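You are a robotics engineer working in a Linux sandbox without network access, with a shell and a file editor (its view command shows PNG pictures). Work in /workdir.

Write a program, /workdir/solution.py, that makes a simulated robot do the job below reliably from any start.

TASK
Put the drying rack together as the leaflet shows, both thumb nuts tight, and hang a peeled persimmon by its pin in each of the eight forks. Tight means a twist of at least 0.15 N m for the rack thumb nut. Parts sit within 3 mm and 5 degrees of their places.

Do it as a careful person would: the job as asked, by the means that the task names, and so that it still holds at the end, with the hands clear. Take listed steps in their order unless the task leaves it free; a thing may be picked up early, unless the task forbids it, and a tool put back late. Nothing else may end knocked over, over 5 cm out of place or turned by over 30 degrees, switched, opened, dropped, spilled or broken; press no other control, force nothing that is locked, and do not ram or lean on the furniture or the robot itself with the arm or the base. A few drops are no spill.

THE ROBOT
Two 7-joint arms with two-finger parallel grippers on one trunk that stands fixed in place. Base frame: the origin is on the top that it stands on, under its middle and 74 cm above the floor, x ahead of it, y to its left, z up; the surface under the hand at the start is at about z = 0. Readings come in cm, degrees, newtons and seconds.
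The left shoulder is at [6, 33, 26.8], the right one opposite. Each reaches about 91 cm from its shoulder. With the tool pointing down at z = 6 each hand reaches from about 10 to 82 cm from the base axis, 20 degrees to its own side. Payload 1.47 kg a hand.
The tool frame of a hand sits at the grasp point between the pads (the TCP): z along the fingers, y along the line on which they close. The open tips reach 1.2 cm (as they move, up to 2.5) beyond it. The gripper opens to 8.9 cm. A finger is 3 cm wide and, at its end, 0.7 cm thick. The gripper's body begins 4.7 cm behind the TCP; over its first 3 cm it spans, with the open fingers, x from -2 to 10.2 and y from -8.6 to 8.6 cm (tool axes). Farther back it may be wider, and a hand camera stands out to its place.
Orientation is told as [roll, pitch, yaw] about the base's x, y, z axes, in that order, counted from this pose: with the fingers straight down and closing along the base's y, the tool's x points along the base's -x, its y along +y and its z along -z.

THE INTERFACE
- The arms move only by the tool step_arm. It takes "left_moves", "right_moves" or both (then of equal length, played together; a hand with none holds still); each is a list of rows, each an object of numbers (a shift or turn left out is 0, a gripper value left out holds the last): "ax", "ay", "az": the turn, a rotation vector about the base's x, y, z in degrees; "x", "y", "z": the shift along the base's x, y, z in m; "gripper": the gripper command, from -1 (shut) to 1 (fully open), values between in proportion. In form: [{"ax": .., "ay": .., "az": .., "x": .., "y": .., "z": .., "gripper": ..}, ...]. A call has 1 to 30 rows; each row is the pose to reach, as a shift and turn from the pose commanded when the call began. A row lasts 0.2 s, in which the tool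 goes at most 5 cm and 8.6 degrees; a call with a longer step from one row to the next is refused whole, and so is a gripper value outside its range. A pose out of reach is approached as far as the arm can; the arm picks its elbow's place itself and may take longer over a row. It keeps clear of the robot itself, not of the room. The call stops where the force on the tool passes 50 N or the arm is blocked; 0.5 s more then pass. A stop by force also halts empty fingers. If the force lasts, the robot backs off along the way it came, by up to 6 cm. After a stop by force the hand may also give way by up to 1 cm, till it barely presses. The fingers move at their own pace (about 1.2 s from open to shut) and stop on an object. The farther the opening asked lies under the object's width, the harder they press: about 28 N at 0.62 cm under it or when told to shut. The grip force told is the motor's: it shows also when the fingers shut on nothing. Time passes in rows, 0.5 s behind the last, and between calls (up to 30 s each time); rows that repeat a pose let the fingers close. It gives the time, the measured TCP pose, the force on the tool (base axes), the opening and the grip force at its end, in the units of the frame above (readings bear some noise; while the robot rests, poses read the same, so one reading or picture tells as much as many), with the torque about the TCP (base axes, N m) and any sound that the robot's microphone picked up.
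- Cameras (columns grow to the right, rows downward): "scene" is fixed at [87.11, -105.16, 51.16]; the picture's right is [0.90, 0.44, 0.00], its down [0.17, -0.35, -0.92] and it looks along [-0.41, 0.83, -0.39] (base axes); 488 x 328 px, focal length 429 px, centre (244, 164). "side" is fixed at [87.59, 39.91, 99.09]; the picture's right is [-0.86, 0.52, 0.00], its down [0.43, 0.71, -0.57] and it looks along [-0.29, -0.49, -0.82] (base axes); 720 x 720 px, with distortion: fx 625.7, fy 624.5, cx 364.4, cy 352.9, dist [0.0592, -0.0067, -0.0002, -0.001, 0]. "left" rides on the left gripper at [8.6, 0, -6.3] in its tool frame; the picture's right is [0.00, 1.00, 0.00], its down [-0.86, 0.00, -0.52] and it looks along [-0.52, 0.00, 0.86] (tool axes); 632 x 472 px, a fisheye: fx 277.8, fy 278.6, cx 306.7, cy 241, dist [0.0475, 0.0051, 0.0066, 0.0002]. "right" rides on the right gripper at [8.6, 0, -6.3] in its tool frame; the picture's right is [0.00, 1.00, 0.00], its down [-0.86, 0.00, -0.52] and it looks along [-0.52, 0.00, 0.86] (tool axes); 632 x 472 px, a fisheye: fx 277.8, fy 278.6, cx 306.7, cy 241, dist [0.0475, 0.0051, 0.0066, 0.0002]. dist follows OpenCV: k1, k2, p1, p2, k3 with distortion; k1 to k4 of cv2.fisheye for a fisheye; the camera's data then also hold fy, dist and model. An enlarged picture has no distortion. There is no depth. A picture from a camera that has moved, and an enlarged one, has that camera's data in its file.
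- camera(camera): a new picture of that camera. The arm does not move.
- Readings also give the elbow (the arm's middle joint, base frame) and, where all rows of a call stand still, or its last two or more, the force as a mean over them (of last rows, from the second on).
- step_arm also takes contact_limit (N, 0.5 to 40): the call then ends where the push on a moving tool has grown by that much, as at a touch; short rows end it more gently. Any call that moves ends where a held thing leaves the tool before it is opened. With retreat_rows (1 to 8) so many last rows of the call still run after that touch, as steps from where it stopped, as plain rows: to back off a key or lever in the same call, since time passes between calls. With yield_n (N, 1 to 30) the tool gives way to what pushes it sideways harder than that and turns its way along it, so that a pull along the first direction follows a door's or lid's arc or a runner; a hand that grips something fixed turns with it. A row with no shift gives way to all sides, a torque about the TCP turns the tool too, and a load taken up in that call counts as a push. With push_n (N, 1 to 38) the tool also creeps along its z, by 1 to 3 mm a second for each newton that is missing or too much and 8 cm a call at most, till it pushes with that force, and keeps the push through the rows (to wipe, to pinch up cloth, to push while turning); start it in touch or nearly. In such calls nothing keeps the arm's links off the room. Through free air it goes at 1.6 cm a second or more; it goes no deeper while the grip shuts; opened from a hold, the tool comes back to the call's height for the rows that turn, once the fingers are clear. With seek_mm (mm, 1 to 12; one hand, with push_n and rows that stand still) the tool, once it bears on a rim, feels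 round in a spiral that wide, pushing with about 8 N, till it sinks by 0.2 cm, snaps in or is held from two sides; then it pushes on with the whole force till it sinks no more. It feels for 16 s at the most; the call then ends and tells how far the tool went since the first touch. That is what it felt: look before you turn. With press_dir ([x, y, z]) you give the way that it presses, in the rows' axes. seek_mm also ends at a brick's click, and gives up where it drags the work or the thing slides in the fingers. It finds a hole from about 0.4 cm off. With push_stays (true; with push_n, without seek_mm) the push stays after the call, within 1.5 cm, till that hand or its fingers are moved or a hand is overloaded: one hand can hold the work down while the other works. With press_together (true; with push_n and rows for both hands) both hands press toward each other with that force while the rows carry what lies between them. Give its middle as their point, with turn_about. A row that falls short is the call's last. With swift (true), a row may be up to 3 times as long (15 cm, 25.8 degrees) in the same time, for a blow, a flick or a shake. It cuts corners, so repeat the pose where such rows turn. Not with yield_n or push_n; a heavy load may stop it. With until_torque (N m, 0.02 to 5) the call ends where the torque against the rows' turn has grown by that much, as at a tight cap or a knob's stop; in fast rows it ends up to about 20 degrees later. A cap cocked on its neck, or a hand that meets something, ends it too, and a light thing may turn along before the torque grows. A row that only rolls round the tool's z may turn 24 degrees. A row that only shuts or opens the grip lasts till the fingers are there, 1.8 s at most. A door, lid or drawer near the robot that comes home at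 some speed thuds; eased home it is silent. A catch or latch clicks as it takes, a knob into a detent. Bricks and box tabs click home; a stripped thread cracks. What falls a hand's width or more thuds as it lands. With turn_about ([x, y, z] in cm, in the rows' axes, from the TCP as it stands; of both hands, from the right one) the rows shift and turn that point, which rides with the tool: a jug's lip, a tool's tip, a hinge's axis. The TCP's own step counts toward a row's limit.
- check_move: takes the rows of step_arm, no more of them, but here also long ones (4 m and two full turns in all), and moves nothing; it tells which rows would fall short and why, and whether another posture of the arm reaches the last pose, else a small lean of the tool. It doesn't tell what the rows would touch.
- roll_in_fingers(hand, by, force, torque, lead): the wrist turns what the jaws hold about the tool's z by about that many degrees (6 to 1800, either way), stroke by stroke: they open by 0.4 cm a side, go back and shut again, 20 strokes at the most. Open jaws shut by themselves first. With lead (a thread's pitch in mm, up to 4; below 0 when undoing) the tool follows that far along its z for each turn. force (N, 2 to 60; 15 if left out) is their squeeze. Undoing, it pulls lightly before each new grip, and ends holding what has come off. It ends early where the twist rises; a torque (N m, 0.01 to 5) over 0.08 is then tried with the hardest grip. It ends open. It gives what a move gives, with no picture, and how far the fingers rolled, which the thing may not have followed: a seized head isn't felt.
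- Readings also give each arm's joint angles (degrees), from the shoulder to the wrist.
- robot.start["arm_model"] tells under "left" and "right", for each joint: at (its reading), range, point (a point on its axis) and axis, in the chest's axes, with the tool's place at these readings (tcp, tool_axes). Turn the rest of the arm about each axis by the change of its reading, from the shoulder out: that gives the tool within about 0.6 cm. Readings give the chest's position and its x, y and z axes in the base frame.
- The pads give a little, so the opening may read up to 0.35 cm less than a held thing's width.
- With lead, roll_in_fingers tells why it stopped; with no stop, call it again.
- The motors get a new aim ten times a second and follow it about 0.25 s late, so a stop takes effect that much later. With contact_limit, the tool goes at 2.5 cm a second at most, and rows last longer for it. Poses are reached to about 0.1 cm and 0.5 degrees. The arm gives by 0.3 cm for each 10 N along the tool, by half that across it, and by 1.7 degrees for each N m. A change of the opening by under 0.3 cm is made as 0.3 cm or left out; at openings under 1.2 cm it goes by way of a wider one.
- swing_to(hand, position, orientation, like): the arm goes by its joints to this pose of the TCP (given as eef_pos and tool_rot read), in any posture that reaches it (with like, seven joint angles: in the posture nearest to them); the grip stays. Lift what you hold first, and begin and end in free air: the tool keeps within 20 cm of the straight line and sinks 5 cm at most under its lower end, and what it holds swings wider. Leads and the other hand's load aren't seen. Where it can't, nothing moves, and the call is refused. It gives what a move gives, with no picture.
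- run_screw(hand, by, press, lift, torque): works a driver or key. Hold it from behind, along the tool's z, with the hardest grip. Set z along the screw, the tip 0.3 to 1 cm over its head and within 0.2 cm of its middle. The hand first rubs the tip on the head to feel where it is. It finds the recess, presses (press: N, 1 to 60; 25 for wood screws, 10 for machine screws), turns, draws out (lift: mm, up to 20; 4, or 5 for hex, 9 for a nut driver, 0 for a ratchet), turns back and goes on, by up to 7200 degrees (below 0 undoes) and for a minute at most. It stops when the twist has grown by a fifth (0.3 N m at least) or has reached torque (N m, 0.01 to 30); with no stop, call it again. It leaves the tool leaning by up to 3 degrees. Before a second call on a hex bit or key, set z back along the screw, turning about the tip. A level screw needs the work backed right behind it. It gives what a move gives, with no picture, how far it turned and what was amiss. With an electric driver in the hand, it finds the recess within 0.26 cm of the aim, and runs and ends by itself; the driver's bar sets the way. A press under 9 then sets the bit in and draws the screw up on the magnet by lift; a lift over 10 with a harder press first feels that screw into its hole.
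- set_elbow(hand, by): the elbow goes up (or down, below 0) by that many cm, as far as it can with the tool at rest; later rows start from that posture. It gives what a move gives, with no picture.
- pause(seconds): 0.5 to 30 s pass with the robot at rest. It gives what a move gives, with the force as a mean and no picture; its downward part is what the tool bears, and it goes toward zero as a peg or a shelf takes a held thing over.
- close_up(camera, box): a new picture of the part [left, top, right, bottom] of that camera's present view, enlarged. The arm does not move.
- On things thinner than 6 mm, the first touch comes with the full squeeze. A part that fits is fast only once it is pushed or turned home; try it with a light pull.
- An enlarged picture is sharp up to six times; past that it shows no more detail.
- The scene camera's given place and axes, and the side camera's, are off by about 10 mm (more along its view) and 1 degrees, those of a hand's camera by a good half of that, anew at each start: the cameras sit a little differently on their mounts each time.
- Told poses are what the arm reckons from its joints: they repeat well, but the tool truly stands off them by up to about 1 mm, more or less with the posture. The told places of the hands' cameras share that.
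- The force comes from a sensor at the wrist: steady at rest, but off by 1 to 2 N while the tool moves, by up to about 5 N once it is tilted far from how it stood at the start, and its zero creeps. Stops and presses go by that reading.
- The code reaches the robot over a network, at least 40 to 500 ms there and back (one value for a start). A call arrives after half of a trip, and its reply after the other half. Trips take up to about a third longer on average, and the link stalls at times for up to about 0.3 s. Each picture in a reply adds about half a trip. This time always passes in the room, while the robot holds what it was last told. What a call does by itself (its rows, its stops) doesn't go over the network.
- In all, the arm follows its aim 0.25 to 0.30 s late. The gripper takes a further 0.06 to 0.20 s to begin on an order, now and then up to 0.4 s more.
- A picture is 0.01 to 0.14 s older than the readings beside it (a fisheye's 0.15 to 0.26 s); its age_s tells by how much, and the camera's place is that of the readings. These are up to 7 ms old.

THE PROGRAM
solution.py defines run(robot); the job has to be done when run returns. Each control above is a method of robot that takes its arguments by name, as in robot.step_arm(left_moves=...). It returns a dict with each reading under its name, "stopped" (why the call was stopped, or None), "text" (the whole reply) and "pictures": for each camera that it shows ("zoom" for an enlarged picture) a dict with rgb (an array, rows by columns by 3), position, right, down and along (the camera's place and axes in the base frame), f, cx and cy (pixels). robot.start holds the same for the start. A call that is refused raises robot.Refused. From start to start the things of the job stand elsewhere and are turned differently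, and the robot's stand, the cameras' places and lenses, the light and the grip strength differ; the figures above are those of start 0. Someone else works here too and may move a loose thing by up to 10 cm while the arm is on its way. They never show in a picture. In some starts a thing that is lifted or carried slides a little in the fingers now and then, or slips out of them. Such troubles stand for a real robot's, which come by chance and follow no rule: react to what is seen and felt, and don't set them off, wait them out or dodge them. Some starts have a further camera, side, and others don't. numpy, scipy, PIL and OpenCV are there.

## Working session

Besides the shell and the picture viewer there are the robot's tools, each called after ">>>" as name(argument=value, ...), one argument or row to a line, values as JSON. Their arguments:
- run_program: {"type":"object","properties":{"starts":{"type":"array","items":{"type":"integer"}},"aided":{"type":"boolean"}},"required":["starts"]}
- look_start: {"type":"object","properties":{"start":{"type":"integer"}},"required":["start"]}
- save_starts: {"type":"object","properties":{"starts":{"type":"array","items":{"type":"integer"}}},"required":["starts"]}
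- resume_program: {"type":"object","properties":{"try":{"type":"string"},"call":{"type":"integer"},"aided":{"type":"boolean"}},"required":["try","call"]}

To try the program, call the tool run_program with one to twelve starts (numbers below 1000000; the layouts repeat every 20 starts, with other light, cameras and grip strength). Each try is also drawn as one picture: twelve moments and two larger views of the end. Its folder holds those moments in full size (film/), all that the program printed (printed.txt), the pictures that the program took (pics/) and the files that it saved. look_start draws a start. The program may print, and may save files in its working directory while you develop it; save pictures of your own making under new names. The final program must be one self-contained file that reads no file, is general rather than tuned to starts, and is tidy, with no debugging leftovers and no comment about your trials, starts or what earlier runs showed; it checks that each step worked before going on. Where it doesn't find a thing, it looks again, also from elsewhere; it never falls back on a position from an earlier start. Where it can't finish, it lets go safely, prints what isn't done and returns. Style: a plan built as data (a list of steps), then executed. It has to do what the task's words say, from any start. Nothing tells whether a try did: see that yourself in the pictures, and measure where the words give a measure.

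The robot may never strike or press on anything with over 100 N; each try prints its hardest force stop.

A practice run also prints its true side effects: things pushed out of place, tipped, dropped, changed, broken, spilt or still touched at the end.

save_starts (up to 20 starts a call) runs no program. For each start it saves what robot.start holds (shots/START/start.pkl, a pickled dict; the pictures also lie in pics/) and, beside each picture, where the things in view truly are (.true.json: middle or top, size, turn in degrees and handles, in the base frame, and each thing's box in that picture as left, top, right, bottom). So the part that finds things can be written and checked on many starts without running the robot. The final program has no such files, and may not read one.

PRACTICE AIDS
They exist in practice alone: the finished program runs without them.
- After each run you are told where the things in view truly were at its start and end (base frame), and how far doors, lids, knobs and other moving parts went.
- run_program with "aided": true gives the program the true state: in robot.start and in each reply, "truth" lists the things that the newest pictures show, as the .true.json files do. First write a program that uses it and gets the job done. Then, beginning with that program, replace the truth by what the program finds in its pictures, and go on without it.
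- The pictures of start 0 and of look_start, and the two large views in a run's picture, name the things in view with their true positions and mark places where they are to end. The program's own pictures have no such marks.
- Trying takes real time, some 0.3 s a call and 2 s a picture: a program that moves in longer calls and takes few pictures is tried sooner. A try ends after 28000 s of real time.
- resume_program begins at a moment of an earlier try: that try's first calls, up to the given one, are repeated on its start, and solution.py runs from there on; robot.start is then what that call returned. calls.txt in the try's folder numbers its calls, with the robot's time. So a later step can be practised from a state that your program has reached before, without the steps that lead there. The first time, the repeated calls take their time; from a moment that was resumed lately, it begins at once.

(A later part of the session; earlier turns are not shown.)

```bash
cd /workdir; cat dev/trace.py; echo ------; cat dev/drops.py; echo -----; cat dev/sum.sh
```

```text
def _fmt(p): return f"{p.p} y{p.yaw:.1f} t{p.tilt:.1f}"
def _wrap(obj,name,after):
    f=getattr(obj,name) if not isinstance(obj,dict) else obj[name]
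    def g(*a,**k):
        r=f(*a,**k); after(r,*a,**k); return r
    if isinstance(obj,dict): obj[name]=g
    else: setattr(obj,name,g)
_NAMES={BASE:'base',POST:'post',RAIL:'rail',NUT:'nut',FRUIT:'fruit',TRAY:'tray',LEAFLET:'leaflet'}
_QUIET=[0]; FITS=[]
def _quiet(name):
    f=getattr(Scene,name)
    def g(*a,**k):
        _QUIET[0]+=1
        try: return f(*a,**k)
        finally: _QUIET[0]-=1
    setattr(Scene,name,g)
for _n in ('find_loose','find_furniture'): _quiet(_n)
_wrap(globals(),'locate',lambda r,shape,guesses,views,*a,**k: _QUIET[0] or (note('locate',_NAMES.get(shape),_fmt(r[0]),f'sup {r[1]:.2f}','moved',r[0].p-guesses[0].p),FITS.append((NCALL[0],_NAMES.get(shape),r[0].p,r[0].R))))
_wrap(globals(),'calibrate',lambda r,lens,*a: (note('calib',_fmt(r[0]),np.round(r[1],2),lens.offset.offset_from(Pose())),FITS.append((NCALL[0],'lens',lens.offset.p,lens.offset.R))))
_wrap(Scene,'find_loose',lambda r,s,*a,**k: note('loose',' | '.join(f"{t.kind.name[:4]} {np.round(t.middle,1)} t{t.pose.tilt:.0f} {t.score:.2f}/{t.shown:.2f}" for t in s.loose)))
_wrap(Job,'settled',lambda r,j,t,v: (note('settled',t.kind.name,_fmt(r),'sup',[round(support(t.kind.shape,r,[x]),2) for x in v]),FITS.append((NCALL[0],_NAMES[t.kind.shape],r.p,r.R))))
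_wrap(Job,'take',lambda r,j,g,v: show(g.arm,f'took {g.thing.kind.name} open {g.opening}'))
def _true(t):
    c=[x for x in TRUTH.get('now',[]) if t.kind.name[-3:] in x['name'][-4:]]
    x=min(c,key=lambda x:norm(x['centre']-t.middle),default=None)
    return f"true {x['centre']} t{x.get('tilt')}" if x else 'true -'
_wrap(Job,'inspect',lambda r,j,a,t: note('INSPECTED' if len(r)==3 else 'inspected',a.name[0],t.kind.name,np.round(t.middle,1),f't{t.pose.tilt:.0f}','sup',[round(support(t.kind.shape,t.pose,[x]),2) for x in r],_true(t)))
_wrap(globals(),'recognise',lambda r,t,v,f: note('recognise',t.kind.name,np.round(t.middle,1),f'sc{t.score:.2f} ->',np.round(r[0].at([0,0,t.kind.middle]),1),f't{r[0].tilt:.0f} sup {r[1]:.2f}'))
def _og(g,j,t,m):
    if not g: return note('ODD none',m)
    note('ODD',g.arm.name[0],f'w{g.grip.width} lean {math.degrees(math.acos(min(1,-g.tool.R[2,2]))):.0f} pitch {math.degrees(math.acos(np.clip(-g.grip.tips.R[2,2],-1,1))):.0f} cost {g.cost:.1f} tips',g.grip.tips.p,'open',g.opening)
_wrap(Job,'odd_grasp',_og)
_wrap(Job,'put_aside',lambda r,j: note('ASIDE',np.round(j.scene.loose[-1].middle,1),f't{j.scene.loose[-1].pose.tilt:.0f}'))
_lih=Job.look_in_hand
def _lih2(j):
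    b=j.hold.pose; _lih(j); h=j.hold; d=h.pose.offset_from(b); d[:3]=h.pose.at(h.grip.tips.p)-b.at(h.grip.tips.p)
    note('in hand',h.kind.name,'change',d,'o',h.arm.opening,'g',h.arm.squeeze); FITS.append((NCALL[0],_NAMES[h.kind.shape],h.now.p,h.now.R))
Job.look_in_hand=_lih2
_wrap(Job,'touch',lambda r,j,pose,*a,**k: note('touch',f'{r-pose.p[2]:.2f}','z',f'{r:.2f}','in base',j.scene.base.local(j.hold.now.p)[:2],'F',j.arm.force))
_wrap(Job,'press_down',lambda r,j,h: note('pressed',r,f'{j.hold.now.p[2]-h:.2f}',j.scene.base.local(j.hold.now.p)))
_wrap(Job,'stroke',lambda r,j,a,*x: r and show(a,'tight'))
_lv=Job.leave
def _lv2(j,place,pose): show(j.arm,'leave'); note('   held at',j.scene.base.local(j.hold.now.p)-place.seat); _lv(j,place,pose)
Job.leave=_lv2
_wrap(Job,'confirm',lambda r,j,p,a: note('CONFIRMED',p.name,p.seen.p-p.seat,f't{p.seen.tilt:.1f}','time',j.link.readings['time_s']))
_TI=Trouble.__init__
def _ti(self,*a): note('TROUBLE',*a); Exception.__init__(self,*a)
Trouble.__init__=_ti
_run=run
def run(robot):
    try: _run(robot)
    except Exception: note(_tb.format_exc()); raise
    finally: note('real',round(_tm.time()-_T0),'cpu',round(_tm.process_time())); dump(); _pk.dump(FITS,open('fits.pkl','wb'))
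_PREV={}
_c2=Link.call
def _watch(self,control,**a):
    r=_c2(self,control,**a)
    if r.get('stopped') and 'left the tool' in str(r['stopped']): note('SLIP',[self.readings[k+'_eef_pos'] for k in('left','right')])
    if r.get('pictures') and r.get('truth'):
        for t in r['truth']:
            old=_PREV.setdefault(t['name'],[]); c=np.array(t['centre']); d=min([norm(c-o) for o in old],default=0)
            tcp=min(norm(c-self.readings[k+'_eef_pos']) for k in('left','right'))
            if d>0.6 and tcp>5.5 and NCALL[0]>30: note('MOVED',t['name'],c,'yaw',t.get('yaw'),'tilt',t.get('tilt'),f'{d:.1f}')
            if d>0.6 and tcp>5.5 or not old: old.append(c)
        if True:
            for t in r['truth']: _PREV[t['name']].append(np.array(t['centre']))
    return r
Link.call=_watch
def _gap(a): return min([LEAFLET.tree.query(L.local(next(a.skeleton.links(a.read('joint angles'),[]))))[0].min() for L in a.leaflets],default=99)
_re=Arm.raise_elbow
def _re2(a):
    g=_gap(a); _re(a); note('ELBOW',a.name,f'{g:.1f}->{_gap(a):.1f}',a.pose.p,np.round(a.read('joint angles')))
Arm.raise_elbow=_re2
_stp=Arm.step
def _stp2(a,*x,**k):
    r=_stp(a,*x,**k)
    if _gap(a)<8.0: note('NEAR',a.name,f'{_gap(a):.1f}',a.pose.p,np.round(a.read('joint angles')))
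    return r
Arm.step=_stp2
------
import random as _rd
_BUDGET={POSTS:1,RAILS:1,NUTS:2,FRUITS:3}; _P={POSTS:0.4,RAILS:0.5,NUTS:0.7,FRUITS:0.35}
_tr=Job.travel; _pa=Job.put_aside; _ASIDE=[0]
def _pa2(j):
    _ASIDE[0]=1
    try: _pa(j)
    finally: _ASIDE[0]=0
Job.put_aside=_pa2
def _tr2(j,arm,goal):
    h=j.hold
    if h and _BUDGET[h.kind]>0 and _rd.random()<_P[h.kind]*(0.15 if _ASIDE[0] else 1):
        _BUDGET[h.kind]-=1
        P=way_to(j.scene,arm,goal,h); u=_rd.random(); S=np.cumsum([0]+[norm((b.p-a.p)*[1,1,0.15]) for a,b in zip(P,P[1:])]); k=int(np.searchsorted(S,u*S[-1]*0.95)); k=max(1,min(k,len(P)-1))
        P=P+P[-1:]*3
        if k>6: arm.follow(P[:k-6]); P=P[k-6:]; k=6
        rows=arm.rows([p.offset_from(arm.aim) for p in P[:k+3]]); R=rows[arm.name+'_moves']
        for r in R[k-1:]: r['gripper']=float(np.clip(2*(h.grip.width+1.0)/FULL_OPENING-1,-1,1))
        j.link.call('step_arm',**rows); arm.aim=arm.pose; arm.wait(1.0); arm.grip(max(0.0,h.grip.width-h.kind.pinch))
        note('DROP',h.kind.name,np.round(h.now.at([0,0,h.kind.middle]),1),'base',np.round(j.scene.base.local(h.now.p),1))
        raise Trouble('injected')
    _tr(j,arm,goal)
Job.travel=_tr2
-----
#!/bin/bash
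for d in $(ls -d /workdir/runs/$1_start* | sort -t t -k3 -n); do echo "== $(basename $d) $(grep -c CONFIRMED $d/log.txt) conf; $(tail -1 $d/log.txt)"; grep -E "PRINT|heard|Error" $d/log.txt | sed -E 's/PRINT //; s/stopped in row [0-9]+ \((left|right) hand\): //; s/; the commanded pose.*//; s/a persimmon at //; s/ +\[step_arm\]//' | awk '{n=$1; $1=""; if($0==p){c++}else{if(p!="")print f,p,(c>1?"x"c:""); p=$0;c=1;f=n}} END{print f,p,(c>1?"x"c:"")}' | grep -v "The rack is built" | cut -c1-130 | head -${2:-12}; done
```

```bash
cd /workdir; cat src/60_planning.py
```

```text
# ------------------------------------------------------------------ planning

EMPTY_HAND_HEIGHT = 23.0
CLEAR_MARGIN, BRUSHING_MARGIN, TIGHT_ROOM = 0.55, -0.45, 1.5


@dataclass(eq=False)
class Grasp:
    """An arm's way to take a thing: the grip, the opening to come with, and how far off to start."""

    arm: Arm
    thing: Thing
    grip: Grip
    opening: float
    standoff: float
    cost: float

    @property
    def tool(self):
        return self.grip.tool(self.thing.pose)


@dataclass
class Hold:
    """A part in a hand: the grip it was taken with, its pose in the tool frame, and where it lay."""

    arm: Arm
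    kind: Kind
    grip: Grip
    pose: Pose
    origin: Pose

    def tool(self, pose):
        """The tool pose that brings the part to that pose."""
        return pose @ self.pose.inverse()

    @property
    def now(self):
        return self.arm.pose @ self.pose


def clears_floor(pose, opening, floor):
    over = gaps(np.zeros((0, 3)), pose, hand_boxes(opening), floor)[1]
    return over[:2].min() > 0.1 and over[2:].min() > 0.5


def clearance(arm, pose, opening, cloud, floor=0.0):
    """How far the hand and forearm keep from the cloud; the finger ends, which are placed best, need less."""
    if not clears_floor(pose, opening, floor):
        return -1.0
    beside, forearm = gaps(cloud, pose, hand_boxes(opening))[0], arm.forearm(pose)
    arm_gap = min(np.linalg.norm(cloud[::3, None] - forearm, axis=2).min(initial=99.0), forearm[:, 2].min()) - ARM_RADIUS
    return min(beside[:2].min() + 0.4, beside[2:].min(), arm_gap)


def way_up(arm, pose, room):
    """The pose, or one near it, from which the hand rises past what hangs over it; and whether that way is free.

    room(pose) tells how far the hand keeps from things. A way no tighter than the pose itself counts as free.
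    """
    ways = [-pose.R[:, 2], *(bearing(yaw) for yaw in range(0, 360, 45))]
    here = room(pose) - 0.1
    most, best = -np.inf, pose
    for distance, way in [(0.0, UP), *itertools.product((3.0, 6.0, 9.0, 12.0), ways)]:
        out, least = pose.shifted(distance * way), min(here, 1.2)
        if distance and not arm.reaches(out, 0.3):
            continue
        steps = [pose.shifted(d * way) for d in np.arange(1.5, distance + 0.1, 1.5)]
        for step in steps + [out.shifted(z * UP) for z in range(2, 17, 2)]:
            least = min(least, room(step)) if least > most else least
        if least > most and (not distance or pose is not arm.aim or arm.could_go(out)):
            most, best = least, out
        if most >= min(here, 1.2):
            break
    return best, most >= min(here, 0.5)


def strain(arm, pose):
    """A cost for poses near the ends of the arm's range, for those that lean far, and for a wrist near the trunk."""
    lean = math.degrees(math.acos(min(1.0, -pose.R[2, 2])))
    near_trunk = max(0.0, min(WRIST_AHEAD, pose.p[0]) - backed(pose, WRIST_BACK).p[0])
    return ((abs(arm.twist(pose)) / TWIST_LIMIT) ** 2 + 0.1 * max(0.0, 5.0 - arm.spare_reach(pose))
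            + (lean / 55.0) ** 3 + 0.4 * near_trunk)


def attitudes(kind, held):
    """The ways of resting, with their costs, in which a part held that way can be set on a bare floor."""
    for landing, cost in kind.landings:
        for roll in range(0, 360, max(kind.period, 30)) if landing.tilt > 1.0 else [0]:
            rest = landing @ level(0, 0, 0, roll)
            tool = rest @ held.inverse()
            if tool.R[2, 2] < -0.45 and abs(tool.R[2, 1]) < 0.3 and clears_floor(tool.shifted(0.1 * UP), 4.5, 0.0):
                yield rest, cost


def odd_grips(thing, floor):
    """Grips from all sides on a part as it lies; those cost less with which it can be stood up."""
    for handle in thing.kind.handles:
        across = thing.pose.R @ handle.across
        if abs(across[2]) > 0.75:
            continue
        for lean, side, shift, depth in itertools.product(range(-75, 76, 15), (1, -1), (0.0, -0.75, 0.75), handle.depths):
            along = turn(lean * across) @ unit(across[2] * across - UP)
            axes = np.stack([np.cross(side * across, along), side * across, along], 1)
            tips = Pose(thing.pose.at(handle.point) + axes @ [shift, 0.0, depth], axes)
            sunk = floor + 0.22 - tips.p[2] + 1.5 * abs(axes[2, 0]) + (handle.width / 2 + 1.3) * abs(across[2])
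            if sunk < 0.2:
                grip = Grip(handle, thing.pose.inverse() @ tips.shifted(max(sunk, 0.0) * UP))
                rests = attitudes(thing.kind, grip.tool(Pose()).inverse())
                rest, cost = (Pose(), 0.0) if handle.swings else next(rests, (thing.pose, 15.0))
                grip.cost = handle.cost + 0.5 * abs(shift) + handle.depths[0] - depth + 2.0 * abs(across[2]) + cost
                grip.rest_tilt = rest.tilt
                yield grip


def grasps(scene, arm, thing, grips, margin=CLEAR_MARGIN):
    """The grasps with which the arm can come at the thing freely, best first."""
    floor, own = scene.floor(thing.middle), thing.cloud
    cloud = scene.cloud(thing, floor + 0.25)
    queue, order = [], itertools.count()
    for grip in grips:
        pose = grip.tool(thing.pose)
        if pose.R[2, 2] < -0.24 and arm.reaches(pose):
            misses = sum(norm(pose.p - other.p) < 1.5 and (np.abs(np.diag(pose.R.T @ other.R)) > 0.95).all()
                         for other in scene.missed)
            cost = grip.cost + 1.5 * misses ** 2 + strain(arm, pose)
            standoff = 1.2 + max(0.0, tip_reach(grip.width) - pose.local(own)[:, 2].min())
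            for spare, extra in ((2.0, 0.0), (1.0, 0.6)):
                grasp = Grasp(arm, thing, grip, grip.width + spare, standoff, cost + extra)
                heapq.heappush(queue, (grasp.cost, next(order), grasp, False))

    def room(grasp):
        pose, least = grasp.tool, 1.5
        if not arm.reaches(backed(pose, grasp.standoff)) or gaps(own, pose, hand_boxes(grasp.grip.width + 0.5))[0].min() < 0.12:
            return -1.0
        for share, opening in ((0.0, grasp.opening), (0.0, grasp.grip.width), (0.5, grasp.opening), (1.0, grasp.opening)):
            if least > margin:
                least = min(least, clearance(arm, backed(pose, share * grasp.standoff), opening, cloud, floor))
        crowd, start = np.vstack([cloud, own]), backed(pose, grasp.standoff)
        free = least > margin and way_up(arm, start, lambda step: clearance(arm, step, grasp.opening, crowd))[1]
        return least if free else -1.0

    while queue:
        _, _, grasp, checked = heapq.heappop(queue)
        if checked:
            yield grasp
        elif (free := room(grasp)) > margin:
            grasp.cost += 2.0 * (1.5 - free) + 10.0 * max(0.0, CLEAR_MARGIN - free)
            heapq.heappush(queue, (grasp.cost, next(order), grasp, True))


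def vantage(scene, arm, shape, pose, but, height, earlier=()):
    """A tool pose, that high over a thing or higher, with a free view of it from another side than the earlier views."""
    points = pose.at(shape.cloud[::5])
    middle, cloud, screens = points.mean(0), scene.cloud(None, 3.0), scene.screens(pose.p, but)
    options = []
    for rise, twist, aside in itertools.product((0.0, 4.0, 8.0, 14.0), range(-120, 121, 40), (0.0, 6.0, 12.0)):
        over = arm.posed([*middle[:2], points[:, 2].max() + height + rise], twist)
        tool = arm.posed(arm.within_reach(over.at([aside, 0.0, 0.0])), twist)
        sight = unit((tool @ arm.mount).p - middle)
        alike = sum(max(0.0, 1.0 - norm(between(sight, unit(view.eye.p - middle))) / 50.0) for view in earlier)
        options.append((0.1 * (rise + aside) + 0.3 * strain(arm, tool) + 3.0 * alike, tool))
    best = (np.inf, None)
    for cost, tool in sorted(options, key=lambda option: option[0]):
        if cost < best[0] and clearance(arm, tool, FULL_OPENING, cloud) > 2.5:
            shown = arm.outlook(tool).behind(screens + [(hand_screen(FULL_OPENING), tool)]).clear(points).mean()
            best = min(best, (cost + 4.0 * (1.0 - shown), tool), key=lambda option: option[0])
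    if best[1] is None:
        raise Trouble("there is no room to look from")
    return best[1]


def way_to(scene, arm, goal, hold=None):
    """Legs that lead out and up, across, and down and in to the goal, each as whether it is tight and its poses.

    A part is carried low, and not along the table's edge.
    """
    cloud = scene.cloud(None, 1.6)
    tree = cKDTree(cloud)

    def room(pose, floor):
        hand = clearance(arm, pose, arm.opening, cloud)
        if not hold:
            return hand
        part = (pose @ hold.pose).at(hold.kind.shape.cloud)
        return min(hand, tree.query(part, distance_upper_bound=3.0)[0].min() + 0.6, part[:, 2].min() - floor + 0.8)

    def raised(pose, z):
        high = arm.eased(Pose([*pose.p[:2], max(z, pose.p[2])], pose.R), 20.0)
        while arm.spare_reach(high) < 0.7:
            high = high.shifted(0.5 * unit((arm.shoulder - high.p) * [1, 1, 0]))
        return high

    (start, _), (end, free) = (way_up(arm, pose, lambda pose: room(pose, -9.0)) for pose in (arm.aim, goal))
    if not free:
        raise Trouble(f"there is no free way down for the {arm.name} hand")
    corners = [scene.base.at([21.0 * x, 13.0 * y, 0.0]) for x, y in ((1, 1), (1, -1), (-1, -1), (-1, 1))]
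    detours = [[]] + ([[corners[(i + k * turn_) % 4] for k in range(count)] for i in range(4)
                       for count, turn_ in ((1, 1), (2, 1), (2, -1))] if hold else [])
    lowest = max(start.p[2], end.p[2]) if hold else max(min(start.p[2], end.p[2]), EMPTY_HAND_HEIGHT)
    brink = max((tray.at(TRAY.points)[:, 0].max() for tray in scene.trays), default=AREA[1]) - 4.0
    options = []
    for rise, detour in itertools.product(np.arange(0.0, 30.0, 1.5), detours):
        points = [start.p, *detour, end.p]
        length = sum(norm((b - a)[:2]) for a, b in zip(points, points[1:]))
        options.append((length + 12.0 * rise + 10.0 * sum(max(0.0, p[0] - brink) for p in detour), lowest + rise, detour))
    for _, z, detour in sorted(options, key=lambda option: option[0]):
        first, last = raised(start, z), raised(end, z)
        across = arm.route(first, last, by=[arm.within_reach([*p[:2], z], 1.0) for p in detour])
        if all(arm.reaches(pose, 0.3) and room(pose, FRUIT_HEIGHT + TRAY_FLOOR) > 2.0 for pose in across[::-1]):
            legs = arm.way(arm.aim, start, first, stride=2.5), across, arm.way(last, end, goal, stride=2.5)
            return [(min(clearance(arm, pose, arm.opening, cloud) for pose in leg) < TIGHT_ROOM, leg) for leg in legs if leg]
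    raise Trouble(f"there is no free way for the {arm.name} hand")


def free_spots(scene, taken):
    """Level spots in and between the trays, with costs for lying far from an arm, near the edge or by tall things."""
    outline = ConvexHull(np.vstack([pose.at(shape.cloud)[:, :2] for shape, pose in scene.solids() if shape in (TRAY, BASE)]))
    grid = np.array(list(itertools.product(np.arange(*AREA[:2], 1.5), np.arange(*AREA[2:], 1.5))))
    depth, room = -(grid @ outline.equations[:, :2].T + outline.equations[:, 2]).max(1), taken.query(grid)[0]
    tall = np.vstack([scene.cloud(None, 8.0), scene.base.at([0.0, 0.0, RAIL_SEAT])])
    cramped = np.maximum(0.0, 8.5 - cKDTree(tall[:, :2]).query(grid)[0])
    spots = []
    for i in np.argsort(cramped - room):
        if depth[i] > 2.0 and room[i] > 2.5 and all(norm(grid[i] - other[:2]) > 3.0 for other, _ in spots):
            far = max(norm(grid[i] - shoulder[:2]) for shoulder in SHOULDERS.values())
            cost = 0.2 * max(0.0, far - 66.0) + 0.3 * max(0.0, 7.0 - depth[i]) + 1.5 * cramped[i]
            cost += 2.0 * sum(norm(grid[i] - spot[:2]) < 5.0 for spot in scene.tried_spots)
            spots.append((vec(*grid[i], scene.floor(vec(*grid[i], 0.0))), cost))
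    return spots[:40]


def landings(scene, arm, kind, held, start):
    """Poses on free spots at which a part held that way can be set down, best first; the rail's is on its bearers.

    A leaning tool is best pointed away from the shoulder, and the top of a lying part toward it.
    """
    if kind is RAILS and norm(start.at(held.p) - scene.bearers.p) > 1.0:
        yield from (pose for pose in (scene.bearers, scene.bearers @ level(0, 0, 0, 180)) if arm.reaches(pose @ held.inverse()))
    taken = cKDTree(scene.cloud(None, TRAY_FLOOR + 0.1)[:, :2])
    spots, options = free_spots(scene, taken), []
    for (rest, rest_cost), (spot, spot_cost), yaw in itertools.product(attitudes(kind, held), spots, range(0, 360, 30)):
        pose = level(*spot, yaw) @ rest
        tool = pose @ held.inverse()
        if arm.reaches(tool, 2.0) and (gap := taken.query(pose.at(kind.shape.cloud[::6])[:, :2])[0].min()) > 1.2:
            awkward = (2.0 * pose.R[:, 2] * (rest.tilt > 60.0) - tool.R[:, 2]) @ unit((spot - arm.shoulder) * [1, 1, 0])
            cost = rest_cost + spot_cost + strain(arm, tool) + awkward + 0.03 * norm(spot - start.p) - 0.4 * min(gap, 5.0)
            options.append((cost, pose, tool))
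    for _, pose, tool in sorted(options, key=lambda option: option[0]):
        floor = scene.floor(pose.p)
        cloud = scene.cloud(None, floor + 0.25)

        def room(step):
            return clearance(arm, step.shifted(0.15 * UP), 4.5, cloud, floor)

        if min(room(tool), room(backed(tool, 5.0))) > 1.0 and way_up(arm, backed(tool, 3.0), room)[1]:
            yield pose


def leads_on(scene, arms, thing):
    """Whether the thing can be taken as it lies: from above if it stands, else so that it can be set down more upright."""
    grips = thing.kind.top_grips
    if thing.pose.tilt > 20.5:
        grips = [grip for grip in odd_grips(thing, scene.floor(thing.middle)) if grip.rest_tilt < thing.pose.tilt - 15.0]
    return any(next(grasps(scene, arm, thing, grips), None) for arm in arms)


def seats(scene, arm, place, held):
    """The ways, in the base's frame, in which the arm can seat a part held that way, best first."""
    cloud, options = scene.cloud(None, 3.0), []
    for tool_yaw in place.kind.tool_yaws:
        yaw = Pose(R=tool_axes(tool_yaw) @ held.R).yaw
        seat = level(*place.seat, place.kind.squared(yaw))
        halfway, outside = (scene.base @ seat.shifted(share * place.approach) @ held.inverse() for share in (0.5, 1.0))
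        tool = arm.eased(outside, 2.0 * place.lean)
        if arm.reaches(tool) and arm.reaches(arm.eased(halfway, place.lean)) and clearance(arm, tool, 4.0, cloud) > 1.0:
            facing = tool.R[:, 0] @ scene.base.R @ unit(place.approach)
            options.append((strain(arm, tool) + 0.4 * facing, seat))
    return [seat for _, seat in sorted(options, key=lambda option: option[0])]


def effort(scene, arm, thing, place):
    """A cost for bringing the thing to the place with that arm."""
    there = scene.base.at(place.seat + place.approach)
    lift = place.kind.top_grips[0].tool(Pose()).p
    at_thing, at_place = (arm.spare_reach(arm.posed(p + lift)) for p in (thing.pose.p + 5.0 * UP, there))
    return (norm((thing.middle - there)[:2]) + 4.0 * max(0.0, 6.0 - min(at_thing, at_place))
            + 1000.0 * (at_thing < 0.8) + 200.0 * (at_place < 0.8) + 100.0 * max(0.0, 0.25 - thing.merit) / 0.25)
```

```bash
cd /workdir; sed -n 1,290p src/70_job.py
```

```text
# ------------------------------------------------------------------ the work

PECKS = sorted((0.11 * vec(i, j, 0) for i in range(-3, 4) for j in range(-3, 4)), key=norm)[:37]
TIGHT_TWIST, HEAD_OVER_FORK = 0.26, 0.95


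class Job:
    """The two arms, what they know of the scene, and what they can do in it."""

    def __init__(self, robot, places):
        self.link = Link(robot)
        self.scene = Scene(places)
        self.arms = [Arm(self.link, name, self.scene.mounted) for name in ("right", "left")]
        self.hold = None
        self.outlook = 0

    # -- moving and looking

    def switch_to(self, arm):
        """Makes it the working arm, with the other one out of its way."""
        if arm is not self.arm:
            self.park(self.arm)
            self.arm = arm

    def travel(self, arm, goal):
        self.switch_to(arm)
        if arm.swivel > 48.0 and not self.hold:
            self.park(arm)
        self.move(arm, goal)

    def move(self, arm, goal):
        """Goes round what is known to be there, gently where the hand has little room."""
        legs = way_to(self.scene, arm, goal, self.hold) if self.scene.mapped else [(False, arm.route(arm.aim, goal))]
        for tight, group in itertools.groupby(legs, lambda leg: leg[0]):
            arm.follow([pose for _, poses in group for pose in poses], tight)

    def park(self, arm):
        """Takes the hand out of the way, and straightens the arm there."""
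        self.arm = arm
        spot = vec(43.0, 46.0 * arm.side, 35.0)
        if norm(arm.aim.p - spot) > 1.0:
            self.move(arm, arm.posed(spot))
        if arm.swivel > 25.0:
            arm.raise_elbow()
            arm.unfold(spot)

    def sweep(self, arm):
        """Wide pictures of the arm's half of the table; each outlook takes them from other places."""
        x, yaw, ys = ((56.0, 180.0, (50.0, 28.0, 6.0)), (46.0, 180.0 + 50.0 * arm.side, (40.0, 18.0, -4.0)),
                      (50.0, 180.0 - 70.0 * arm.side, (36.0, 16.0, 0.0)))[self.outlook % 3]
        views = []
        for y in ys:
            self.travel(arm, Pose(arm.within_reach([x, y * arm.side, 32.0]), tool_axes(yaw)))
            views.append(arm.wide_view())
        return views

    def survey(self):
        views = [view for arm in sorted(self.arms, key=lambda arm: arm is not self.arm) for view in self.sweep(arm)]
        self.scene.follow_base(views)
        self.scene.find_furniture(views)
        self.scene.find_loose(views)

    def calibrate(self, arm):
        """Finds how the hand's camera sits on its mount, from pictures of the base."""
        views = []
        for twist, offset in ((0, (0, 0, 26)), (-115, (0, 0, 21)), (-55, (-3, 5, 27)), (55, (0, 0, 20)), (115, (-3, -5, 25))):
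            self.travel(arm, arm.posed(arm.within_reach(self.scene.base.p + offset), twist))
            views.append(arm.close_view(self.scene.base.at(BASE.points), 1.5))
        arm.lens.offset = Pose()
        self.scene.base, shown = calibrate(arm.lens, views, self.scene.base)
        if min(shown) < 0.45:
            raise Trouble(f"the {arm.name} camera's pictures of the base don't agree")

    def unfold_arms(self):
        for arm in self.arms:
            x, y, _ = arm.aim.p
            arm.slide(vec(max(x, 36.0), y, 36.0))
            arm.slide(vec(43.0, 35.0 * arm.side, 36.0))
        for arm in self.arms:
            arm.unfold(vec(43.0, 46.0 * arm.side, 35.0))
            arm.grip(FULL_OPENING)

    def map_table(self):
        scene = self.scene
        views = [view for arm in self.arms for view in self.sweep(arm)]
        scene.find_base(views)
        for arm in reversed(self.arms):
            self.calibrate(arm)
        scene.find_furniture(views)
        scene.find_loose(views)
        scene.holders = [thing.pose for thing in scene.loose if thing.kind is POSTS and thing.pose.tilt < 30.0]
        rail = next((thing.pose for thing in scene.loose if thing.kind is RAILS), None)
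        if not rail:
            raise Trouble("the rail isn't to be seen")
        rests = [tray @ level(0.0, side * BEARERS_ASIDE, TRAY_RIM) for tray in scene.trays for side in (-1, 1)]
        scene.bearers = min([*rests, rail], key=lambda rest: 12.0 if rest is rail else norm(rest.p - rail.p))
        scene.first_views = views

    def count_parts(self):
        if missing := self.scene.missing():
            raise Trouble(f"not every {', '.join(missing)} is to be seen")

    def look_at(self, arm, shape, pose, but=None, border=1.0):
        """An enlarged picture of a thing, with what hides parts of it."""
        view = arm.close_view(pose.at(shape.points), border).behind(self.scene.screens(pose.p, but))
        view.screens = [(other, at) for other, at in view.screens if not (other is shape is BASE)]
        return view

    # -- taking a part

    def choose(self, place):
        """The part for this place: one that has fallen, else one that leaves the places after it well served."""
        scene = self.scene
        things = [thing for thing in scene.loose if thing.kind is place.kind]
        if not things:
            raise Trouble(f"no loose {place.kind.name} is to be seen")
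        for thing in things:
            if thing.shown > 0.4 and (thing.pose.tilt > 20.0 or thing.pose.p[2] > TRAY_RIM):
                return thing
        later = scene.places[scene.places.index(place):]
        waiting = [other for other in later if other.kind is place.kind and not other.seen][:len(things)]
        costs = [[min(effort(scene, arm, thing, other) for arm in self.arms) for thing in things] for other in waiting]
        return things[linear_sum_assignment(costs)[1][0]]

    def inspect(self, arm, thing):
        """Finds from near how the thing lies, from three sides unless it plainly stands. Gives the pictures."""
        kind, views = thing.kind, []
        arm.grip(FULL_OPENING)
        for border in (2.0, 3.0, 3.0):
            self.travel(arm, vantage(self.scene, arm, kind.shape, thing.pose, thing, 8.0, views))
            views.append(self.look_at(arm, kind.shape, thing.pose, thing, border))
            pose, shown = locate(kind.shape, [thing.pose, *thing.guesses], views, RESTING)
            if pose.tilt < 3.5 and shown > 0.55 and (kind is not NUTS or len(views) > 1):
                break
        else:
            pose, shown = max((pose, shown), recognise(thing, views, self.scene.floor(thing.middle)), key=lambda pair: pair[1])
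        if shown < 0.42 or not self.scene.allows(thing, pose):
            self.scene.mistaken.append((kind, thing.middle))
            raise Trouble(f"the {kind.name} isn't where it was seen")
        thing.pose = Pose(pose.p, spin(heading(pose.R[:, 2])) @ turn([0, pose.tilt, 0])) if kind is FRUITS else pose
        return views

    def take(self, grasp, views):
        arm, thing, grip, kind = grasp.arm, grasp.thing, grasp.grip, grasp.thing.kind
        self.scene.missed.append(grasp.tool)
        arm.grip(grasp.opening)
        self.travel(arm, backed(grasp.tool, grasp.standoff))
        near = self.look_at(arm, kind.shape, thing.pose, thing)
        thing.pose = self.settled(thing, [view for view in views if view.lens is arm.lens] + [near])
        if near.clear(thing.cloud).mean() > 0.3 and support(kind.shape, thing.pose, [near], 0.1) < 0.28:
            raise Trouble(f"the {kind.name} has moved")
        arm.go(backed(grasp.tool, grasp.standoff))
        if arm.feel(grasp.tool.p - arm.aim.p, 4.0, 0.4):
            short = norm(arm.aim.p - grasp.tool.p)
            arm.go(backed(arm.aim, 0.2) if short < 0.2 else backed(grasp.tool, grasp.standoff), stride=1.0)
            if short >= 0.2:
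                raise Trouble(f"the fingers met something at the {kind.name}")
        arm.grip(max(0.0, grip.width - kind.pinch))
        self.scene.loose.remove(thing)
        held = arm.pose.inverse() @ thing.pose
        self.hold = Hold(arm, kind, grip, held.shifted([0.0, -held.at(grip.tips.p)[1], 0.0]), thing.pose)
        if not self.still_held():
            self.hold = None
            arm.grip(grasp.opening)
            arm.go(backed(grasp.tool, grasp.standoff), stride=1.0)
            raise Trouble(f"the fingers didn't close on the {kind.name}")
        self.scene.missed.pop()
        arm.go(arm.aim.shifted(2.0 * UP), stride=1.0)
        if grip.handle.swings and thing.pose.tilt > 20.0:
            arm.go(backed(arm.aim, 3.5), stride=0.5)
            self.look_in_hand()

    def settled(self, thing, views):
        """The thing's pose from several views; one that all but stands upright on its floor is taken to."""
        shape = thing.kind.shape
        pose = fit(shape, thing.pose, views, leeway(0.4, 4.0), (0.4, 0.25, 0.15))
        if pose.tilt < 3.5:
            floor = self.scene.floor(pose.p)
            prior = level(*pose.p[:2], floor if abs(pose.p[2] - floor) < 0.25 else pose.p[2], pose.yaw)
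            pose = fit(shape, pose, views, ON_TABLE, (0.2, 0.12), prior)
        return pose

    def still_held(self):
        arm = self.hold.arm
        return arm.squeeze > 2.0 and abs(arm.opening - self.hold.grip.width) < 0.35

    def check_hold(self):
        if not self.still_held():
            raise Trouble(f"the {self.hold.kind.name} isn't in the fingers")

    def look_in_hand(self):
        """Measures how the part sits in the fingers: it may have slid along them, and swung about their line."""
        self.check_hold()
        hold, shape = self.hold, self.hold.kind.shape
        pose, axes = hold.now, hold.arm.pose.R
        pivot = pose.at(hold.grip.pivot)
        sag = between(pose.R[:, 2], UP) @ axes[:, 1] if hold.grip.handle.swings else 0.0
        angles = np.linspace(0.0, sag, 1 + round(abs(sag) / 12))
        guesses = [Pose(pivot, turn(angle * axes[:, 1])) @ Pose(-pivot) @ pose for angle in angles]
        view = hold.arm.close_view([guess.at(shape.points) for guess in guesses], 1.5)

        def refined(guess):
            swing = about(guess.p - pivot) @ np.r_[0, 0, 0, 1.5 * axes[:, 1]]
            return search(shape, guess, [view], [(np.r_[0.1 * axes[:, 2], 0, 0, 0], 15), (swing, 8)], 2.4)

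        starts = [pose] + [found for found, _ in sorted(map(refined, guesses), key=lambda pair: -pair[1])[:3]]
        fits = [fit(shape, start, [view], leeway((0.1, 0.05, 0.1), (0.7, 2.0, 0.7), axes, pivot - start.p)) for start in starts]
        shown = [support(shape, found, [view]) + 0.03 * (found is fits[0]) for found in fits]
        if max(shown) < 0.3:
            raise Trouble(f"the {hold.kind.name} doesn't show in the fingers as it should")
        hold.pose = hold.arm.pose.inverse() @ fits[np.argmax(shown)]

    def let_go(self, spare=1.6):
        """Opens the fingers and draws them back."""
        hold, self.hold = self.hold, None
        arm = hold.arm
        depth = tip_reach(hold.grip.width) - hold.pose.at(hold.kind.shape.cloud)[:, 2].min()
        arm.grip(hold.grip.width + spare)
        arm.go(backed(arm.aim, depth + 1.5), stride=1.0)

    def landing(self, arm, kind, held, start, foresight=0):
        """A pose at which the arm, from the start pose, can set down a part held that way, or None."""
        poses = list(itertools.islice(landings(self.scene, arm, kind, held, start), max(10, foresight)))
        promising = (pose for pose in poses[:foresight] if leads_on(self.scene, self.arms, Thing(kind, pose)))
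        for pose in itertools.islice(itertools.chain(promising, poses), 12):
            tool = pose @ held.inverse()
            if arm.could_go(start, start.shifted(6.0 * UP), tool.shifted(8.0 * UP), tool, backed(tool, 6.0)):
                return pose

    def put_aside(self):
        """Sets the part in hand on a free spot, standing if it can be, or else back where it lay."""
        hold = self.hold
        pose = self.landing(hold.arm, hold.kind, hold.pose, hold.arm.aim, foresight=40) or hold.origin
        self.travel(hold.arm, hold.tool(pose.shifted(2.5 * UP)))
        self.look_in_hand()
        if hold.grip.handle.swings and hold.now.tilt < pose.tilt:
            pose = Pose([*pose.p[:2], self.scene.floor(pose.p) - (hold.kind.shape.cloud @ hold.now.R[2]).min()], hold.now.R)
        hold.arm.go(hold.tool(pose.shifted(1.0 * UP)), stride=1.0)
        hold.arm.feel(-2.0 * UP, 2.5, 0.15)
        self.let_go()
        self.scene.tried_spots.append(pose.p)
        self.scene.loose.append(Thing(hold.kind, pose, [level(*pose.p[:2], self.scene.floor(pose.p))]))

    def direct_grasp(self, thing, place):
        """A grasp from above after which the arm can seat the thing in the place, or None."""
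        if thing.kind is place.kind and thing.pose.tilt < (20.0 if thing.kind is FRUITS else 60.0):
            for arm in sorted(self.arms, key=lambda arm: effort(self.scene, arm, thing, place)):
                for grasp in grasps(self.scene, arm, thing, thing.kind.top_grips):
                    if seats(self.scene, arm, place, grasp.grip.tool(Pose()).inverse()):
                        return grasp

    def odd_grasp(self, thing, margin):
        """A grasp from any side after which the thing can be set down elsewhere, as upright as may be; or None."""
        grips = list(odd_grips(thing, self.scene.floor(thing.middle)))
        options = [list(itertools.islice(grasps(self.scene, arm, thing, grips, margin), 16)) for arm in self.arms]
        second_best = None
        for grasp in (grasp for some in sorted(filter(None, options), key=lambda some: some[0].cost) for grasp in some):
            arm, grip = grasp.arm, grasp.grip
            self.switch_to(arm)
            if arm.could_go(backed(grasp.tool, grasp.standoff), grasp.tool):
                pose = Pose() if grip.handle.swings else self.landing(arm, thing.kind, grip.tool(Pose()).inverse(), grasp.tool)
                if pose and pose.tilt < grip.rest_tilt + 16.0 and (not second_best or pose.tilt < thing.pose.tilt - 15.0):
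                    return grasp
                second_best = second_best or pose and grasp
        return second_best

    def fetch(self, place):
        """Takes a part for the place, after standing it up, handing it on or clearing round it where that has to be."""
        blocked = []
        for _ in range(10):
            thing = self.scene.neighbour(blocked[-1], blocked) if blocked else self.choose(place)
            thing, margin = (thing, CLEAR_MARGIN) if thing else (blocked[0], BRUSHING_MARGIN)
            grasp = self.direct_grasp(thing, place)
            views = self.inspect(grasp.arm if grasp else min(self.arms, key=lambda arm: norm(arm.shoulder - thing.middle)), thing)
            if grasp := self.direct_grasp(thing, place):
                return self.take(grasp, views)
            blocked.append(thing)
            if grasp := self.odd_grasp(thing, margin):
                self.take(grasp, views)
                self.put_aside()
                blocked.clear()
            elif margin == BRUSHING_MARGIN:
                self.scene.mistaken.append((thing.kind, thing.middle))
                raise Trouble(f"there is no way to take the {place.kind.name} as it lies")
        raise Trouble(f"the {place.kind.name} doesn't come to lie well")

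    # -- placing a part

    def present(self, place):
```

```bash
cd /workdir; sed -n 290,540p src/70_job.py; cat src/80_plan.py
```

```text
    def present(self, place):
        """Brings a part to where it is put in from, and measures it there. Gives its seat in the base's frame."""
        if not any(seats(self.scene, arm, place, place.kind.top_grips[0].tool(Pose()).inverse()) for arm in self.arms):
            raise Trouble(f"neither hand gets at {place.name}")
        if self.hold and self.hold.grip not in place.kind.top_grips:
            self.put_aside()
        if not self.hold:
            self.fetch(place)
        hold = self.hold
        options = seats(self.scene, hold.arm, place, hold.pose)
        if not options:
            raise Trouble(f"the {hold.arm.name} hand doesn't reach {place.name}")
        self.travel(hold.arm, hold.arm.eased(hold.tool(self.scene.base @ options[0].shifted(place.approach)), 2.0 * place.lean))
        self.look_in_hand()
        return options[0]

    def measure(self, shape, pose, points, stiffness, but=None):
        """The pose of a thing beyond the part in hand, from a picture of some of its points."""
        hold = self.hold
        screens = [(other, at) for other, at in self.scene.screens(pose.p, but) if other is not shape]
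        view = hold.arm.close_view(pose.at(points)).behind(screens + [(hold.kind.shape, hold.now)])
        pose, shown = locate(shape, [pose], [view], stiffness, 0.6, 1.0, (0.25, 0.15, 0.1))
        if shown < 0.35:
            raise Trouble("the rack isn't where it was seen")
        return pose

    def touch(self, pose, above=0.35, below=0.9):
        """Lowers the part from over the pose till it touches. Gives the height that it got to."""
        arm, start = self.hold.arm, self.hold.tool(pose.shifted(above * UP))
        arm.go(arm.aim.shifted(max(0.0, start.p[2] - arm.aim.p[2]) * UP), start, stride=1.0)
        if arm.force[2] > 6.0:
            raise Trouble(f"the {self.hold.kind.name} bears on something where it should hang free")
        arm.feel(-(above + below) * UP, 3.0, 0.1)
        self.check_hold()
        return self.hold.now.p[2]

    def feel_rim(self, pose, aside):
        """The pose at the height at which the part, held a little aside, meets the rim. If that is early, it has slid."""
        height = self.touch(pose.shifted(aside), 1.5, 0.8)
        if height > pose.p[2] + 0.3:
            self.arm.go(self.arm.aim.shifted(UP), stride=1.0)
            self.look_in_hand()
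            height = self.touch(pose.shifted(aside), 1.5, 0.8)
        if height < pose.p[2] - 0.6:
            raise Trouble("the part meets nothing where it should")
        return pose.shifted((height - pose.p[2]) * UP)

    def peck(self, rim, sink, below=0.9):
        """Tries the part at spots round the rim pose; yields each at which it goes deeper by sink."""
        for offset in PECKS:
            spot = rim.shifted(self.hold.arm.aim.R @ offset * [1, 1, 0])
            if self.touch(spot, below=below) < rim.p[2] - sink:
                yield spot
        raise Trouble(f"the {self.hold.kind.name} doesn't go in")

    def press_down(self, height):
        """Presses lightly, giving way sideways. Gives whether the part got down to that height."""
        for _ in range(3):
            before = self.hold.now.p[2]
            self.hold.arm.step([STILL] * 15, push_n=6.0, yield_n=1.0)
            self.check_hold()
            if before - self.hold.now.p[2] < 0.1 or self.hold.now.p[2] < height + 0.08:
                break
        return self.hold.now.p[2] < height + 0.2

    def leave(self, place, pose):
        place.seen = self.scene.base.inverse() @ pose
        self.scene.tried_spots.clear()
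        self.let_go()

    def set_post(self, place):
        seat, scene = self.present(place), self.scene
        socket = place.seat + [[x, y, 1.5] for x in (-4, 4) for y in (-4, 4)]
        scene.base = self.measure(BASE, scene.base, socket, leeway((0.5, 0.5, 0.03), (0.1, 0.1, 0.7)))
        depth = SOCKET_TOP - BASE_TOP
        rim = self.feel_rim((scene.base @ seat).shifted(depth * UP), 0.7 * self.arm.aim.R[:, 1])
        for _ in self.peck(rim, 0.1):
            if self.press_down(rim.p[2] - depth):
                return self.leave(place, scene.base @ seat)
            if self.hold.now.p[2] < rim.p[2] - 0.8:
                raise Trouble("the post doesn't go all the way down")

    def lay_rail(self, place):
        """Tilts the rail a little, so that its holes find the studs one after the other."""
        seat, scene = self.present(place), self.scene
        scene.base = self.measure(BASE, scene.base, BASE.points, leeway((0.5, 0.5, 0.03), (0.1, 0.1, 1.5)))
        flat, depth, dip = scene.base @ seat, POST_LENGTH - POST_WOOD, 0.3
        tilted = flat.nudged(np.r_[(depth + dip) * UP, flat.R[:, 1] * math.degrees(dip / POST_PITCH)])
        rim = self.feel_rim(tilted, 0.9 * flat.R[:, 0])
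        first = next(self.peck(rim, dip, 2 * dip + 0.8))
        if self.hold.now.p[2] > rim.p[2] - 3 * dip:
            first = next(self.peck(first.shifted(-2 * dip * UP), dip, 0.8))
        self.arm.go(self.hold.tool(Pose([*first.p[:2], self.hold.now.p[2]], flat.R)))
        self.arm.feel(-depth * UP, 4.0, 0.2)
        if not self.press_down(max(rim.p[2] - dip - depth, flat.p[2])):
            raise Trouble("the rail doesn't go down on the posts")
        self.leave(place, flat)

    def rail_pose(self, points):
        """The mounted rail, measured past the part in hand about those of its points."""
        place, = self.scene.placed(RAILS)
        pose = self.scene.base @ place.seen
        stiffness = leeway((0.3, 0.3, 0.04), (1.0, 0.2, 1.0), pose.R)
        pose = self.measure(RAIL, pose, place.seen.local(points), stiffness, place)
        place.seen = self.scene.base.inverse() @ pose
        return pose

    def start_nut(self, place):
        seat, scene = self.present(place), self.scene
        rail = self.rail_pose(place.seat + [[x, y, 0] for x in (-5, 5) for y in (-5, 5)])
        holes = [rail.at([x, 0.0, RAIL_THICK]) for x in (-POST_PITCH, POST_PITCH)]
        hole = min(holes, key=lambda p: norm(p - scene.base.at(place.seat)))
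        tip = Pose(hole + (POST_LENGTH - POST_WOOD - RAIL_THICK) * UP, (scene.base @ seat).R)
        rim = self.feel_rim(tip, 0.6 * self.arm.aim.R[:, 1])
        next(self.peck(rim, 0.3))
        self.leave(place, Pose(hole + NUT_RIDE * UP, tip.R))

    def stroke(self, arm, rate):
        """Turns the nut by half a turn, in small steps once it bears. Gives whether it got tight."""
        start, zero = arm.aim, arm.read("ft_torque")[2]
        if not arm.roll(180.0, rate, until_torque=0.08):
            return False
        while (left := wrap(arm.aim.yaw - start.yaw + 90.0) + 90.0) > 1.0:
            if abs(arm.read("ft_torque")[2] - zero) > TIGHT_TWIST:
                return True
            arm.roll(min(left, 2.5), 2.5)
        return False

    def tighten(self, place, put):
        """Puts a nut on the stud if there is none, and turns it down half a turn at a time."""
        self.mount(place, put)
        arm = self.arm
        grip = min(NUTS.top_grips[:8], key=lambda grip: abs(arm.twist(grip.tool(self.scene.base @ place.seen)) - 90.0))
        home = grip.tool(self.scene.base @ place.seen)
        self.travel(arm, backed(home, 2.5))
        arm.grip(NUT_FLATS + 1.4)
        if arm.feel(home.p - arm.aim.p, 4.0, 0.4):
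            raise Trouble("the fingers met something at the nut")
        for _ in range(20):
            arm.go(grip.tool(self.scene.base @ place.seen))
            arm.grip(0.0)
            if abs(arm.opening - NUT_FLATS) > 0.3:
                raise Trouble("the nut isn't between the fingers")
            start = arm.aim
            tight = self.stroke(arm, 22.5 if place.seen.p[2] > place.seat[2] + 1.5 * NUT_PITCH else 10.0)
            arm.grip(NUT_FLATS + 1.4)
            if tight:
                place.seen = Pose([*place.seen.p[:2], place.seat[2]], spin(arm.aim.yaw - start.yaw) @ place.seen.R)
                arm.go(backed(arm.aim, 3.0), stride=1.0)
                place.tight = True
                return self.confirm(place, arm)
            arm.roll(-180.0, 22.5)
            place.seen.p[2] = max(place.seat[2], place.seen.p[2] - NUT_PITCH / 2)
        raise Trouble("the nut doesn't get tight")

    def hang(self, place):
        """Slides the pin into the fork with its head over the fork's lips, and lowers it."""
        seat, scene = self.present(place), self.scene
        rail = self.rail_pose([place.seat + [x, y, FRUIT_HEIGHT] for x in (-9, 9) for y in (-4, 2)])
        hold, arm = self.hold, self.arm
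        forks = [rail.at([x, y, FORK_TOP]) for x in FORK_PLACES for y in (-FORK_SEAT, FORK_SEAT)]
        fork = min(forks, key=lambda p: norm((p - scene.base.at(place.seat))[:2]))
        outward = rail.R[:, 1] * np.sign(rail.local(fork)[1])
        hung = Pose(fork - (FRUIT_HEIGHT - HEAD_THICK) * UP, (scene.base @ seat).R)
        raised = hung.shifted(HEAD_OVER_FORK * rail.R[:, 2])
        outside = arm.eased(hold.tool(raised.shifted(4.5 * outward)), 2.0 * place.lean)
        mouth = arm.eased(hold.tool(raised.shifted(2.75 * outward)), place.lean)
        arm.go(outside, mouth, stride=0.7)
        for limit in (2.5, 3.0):
            arm.feel(mouth.p - 2.75 * outward - arm.aim.p, limit, 0.3)
            self.check_hold()
            if (hold.now.at(hold.grip.pivot) - fork) @ outward < 0.4:
                break
        else:
            arm.go(mouth, outside, stride=1.0)
            raise Trouble("the pin doesn't slide into the fork")
        arm.feel(-HEAD_OVER_FORK * UP, 1.5, 0.1)
        self.leave(place, hung)

    def arm_for(self, place):
        """The working arm if it reaches over the place, else the other."""
        over = self.scene.base.at([*place.seat[:2], RAIL_SEAT + 10.0])
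        return max(self.arms, key=lambda arm: min(arm.spare_reach(arm.posed(over)), 0.8) + 0.01 * (arm is self.arm))

    def confirm(self, place, arm):
        """Looks whether the part sits in its place, and notes how."""
        scene, shape = self.scene, place.kind.shape
        for height in (7.0, 12.0):
            pose = scene.base @ place.seen
            arm.grip(FULL_OPENING)
            self.travel(arm, vantage(scene, arm, shape, pose, place, height))
            view = self.look_at(arm, shape, pose, place)
            found, shown = locate(shape, [pose], [view], leeway((0.3, 0.3, 0.04), (1.5, 1.5, 5.0)), 0.8)
            if shown > 0.35 and norm(found.p - pose.p) < 0.55:
                place.seen = scene.base.inverse() @ found
                return
            scene.follow_base([arm.wide_view()])
        place.seen, place.tight = None, False
        raise Trouble(f"the {place.kind.name} doesn't sit in {place.name}")

    def mount(self, place, put):
        """Puts a part in the place if none is there yet, and looks at it."""
        if not place.seen:
            put(self, place)
        self.confirm(place, self.arm_for(place))

    # -- when something went wrong

    def back_off(self):
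        """Raises the working hand, and opens it if it holds nothing."""
        arm = self.arm
        if self.hold and not self.still_held():
            self.scene.note_fall(self.hold.kind, self.hold.now)
            self.hold = None
        if not self.hold and arm.opening < 3.0:
            arm.grip(arm.opening + 1.4)
        if arm.aim.p[2] < EMPTY_HAND_HEIGHT:
            arm.feel(-4.0 * arm.aim.R[:, 2] if arm.could_go(backed(arm.aim, 4.0)) else 4.0 * UP, 8.0)

    def recover(self, failures):
        """Gets clear and looks round; a part in hand is tried twice before it is set down and taken anew."""
        self.back_off()
        self.outlook = failures // 2 if self.scene.mapped else failures
        if self.hold and failures % 2:
            self.scene.follow_base([self.arm.wide_view().behind([(self.hold.kind.shape, self.hold.now)])])
        elif self.scene.mapped:
            if self.hold:
                self.put_aside()
            self.survey()

    def empty_hand(self):
        if self.hold:
            self.back_off()
        if self.hold:
            self.put_aside()

    def retire(self):
        """Takes the hands out of the way; a part that is still in one is lowered where it is."""
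        if self.hold:
            self.arm.feel(-self.hold.now.p[2] * UP, 3.0)
            self.let_go()
        self.park(self.arm)


# ------------------------------------------------------------------ the plan

@dataclass
class Step:
    """One step of the plan. The steps after a vital one can't be done without it."""

    text: str
    action: object
    arguments: tuple = ()
    vital: bool = True
    attempts: int = 14


ENDING = [Step("setting down what is in hand", Job.empty_hand, attempts=3), Step("clearing the hands", Job.retire, attempts=3)]


def rack_places():
    ends = list(zip(("first", "second"), (-POST_PITCH, POST_PITCH)))
    hanging = RAIL_SEAT + FORK_TOP - (FRUIT_HEIGHT - HEAD_THICK)
    return ([Place(f"the {name} socket", POSTS, vec(x, 0, BASE_TOP), 4.6 * UP) for name, x in ends]
            + [Place("the posts", RAILS, vec(0, 0, RAIL_SEAT), 4.3 * UP)]
            + [Place(f"the {name} stud", NUTS, vec(x, 0, RAIL_SEAT + RAIL_THICK), 2.6 * UP) for name, x in ends]
            + [Place(f"fork {number}", FRUITS, vec(x, side * FORK_SEAT, hanging), vec(0, side * 5.5, 1.8), 8.0)
               for number, (side, x) in enumerate(itertools.product((-1, 1), FORK_PLACES), 1)])


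def make_plan(places):
    plan = [Step("unfolding the arms", Job.unfold_arms, attempts=3),
            Step("mapping the table", Job.map_table, attempts=4),
            Step("counting the parts", Job.count_parts, vital=False, attempts=3)]
    actions = {POSTS: (Job.mount, Job.set_post), RAILS: (Job.mount, Job.lay_rail),
               NUTS: (Job.tighten, Job.start_nut), FRUITS: (Job.mount, Job.hang)}
    for place in places:
        action, put = actions[place.kind]
        plan.append(Step(f"the {place.kind.name} at {place.name}", action, (place, put), vital=place.kind is not FRUITS))
    forks = [place for place in places if place.kind is FRUITS]
    return plan + [Step(f"a last look at {fork.name}", Job.mount, (fork, Job.hang), vital=False, attempts=4) for fork in forks]


def carry_out(job, step):
    """Tries the step, and again after each trouble. Gives whether it worked."""
    for failures in range(step.attempts):
        try:
            if failures:
                job.recover(failures)
            step.action(job, *step.arguments)
            return True
        except Trouble as trouble:
            print(f"{step.text}: {trouble}")
    return False


def run(robot):
    places = rack_places()
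    job = Job(robot, places)
    for step in make_plan(places):
        if not carry_out(job, step) and step.vital:
            break
    for step in ENDING:
        carry_out(job, step)
    undone = [place for place in places if not (place.tight if place.kind is NUTS else place.seen)]
    for kind, group in itertools.groupby(undone, lambda place: place.kind):
        print(f"Not done: the {kind.name} at {', '.join(place.name for place in group)}.")
    if not undone:
        print("The rack is built and all eight persimmons hang in it.")
```

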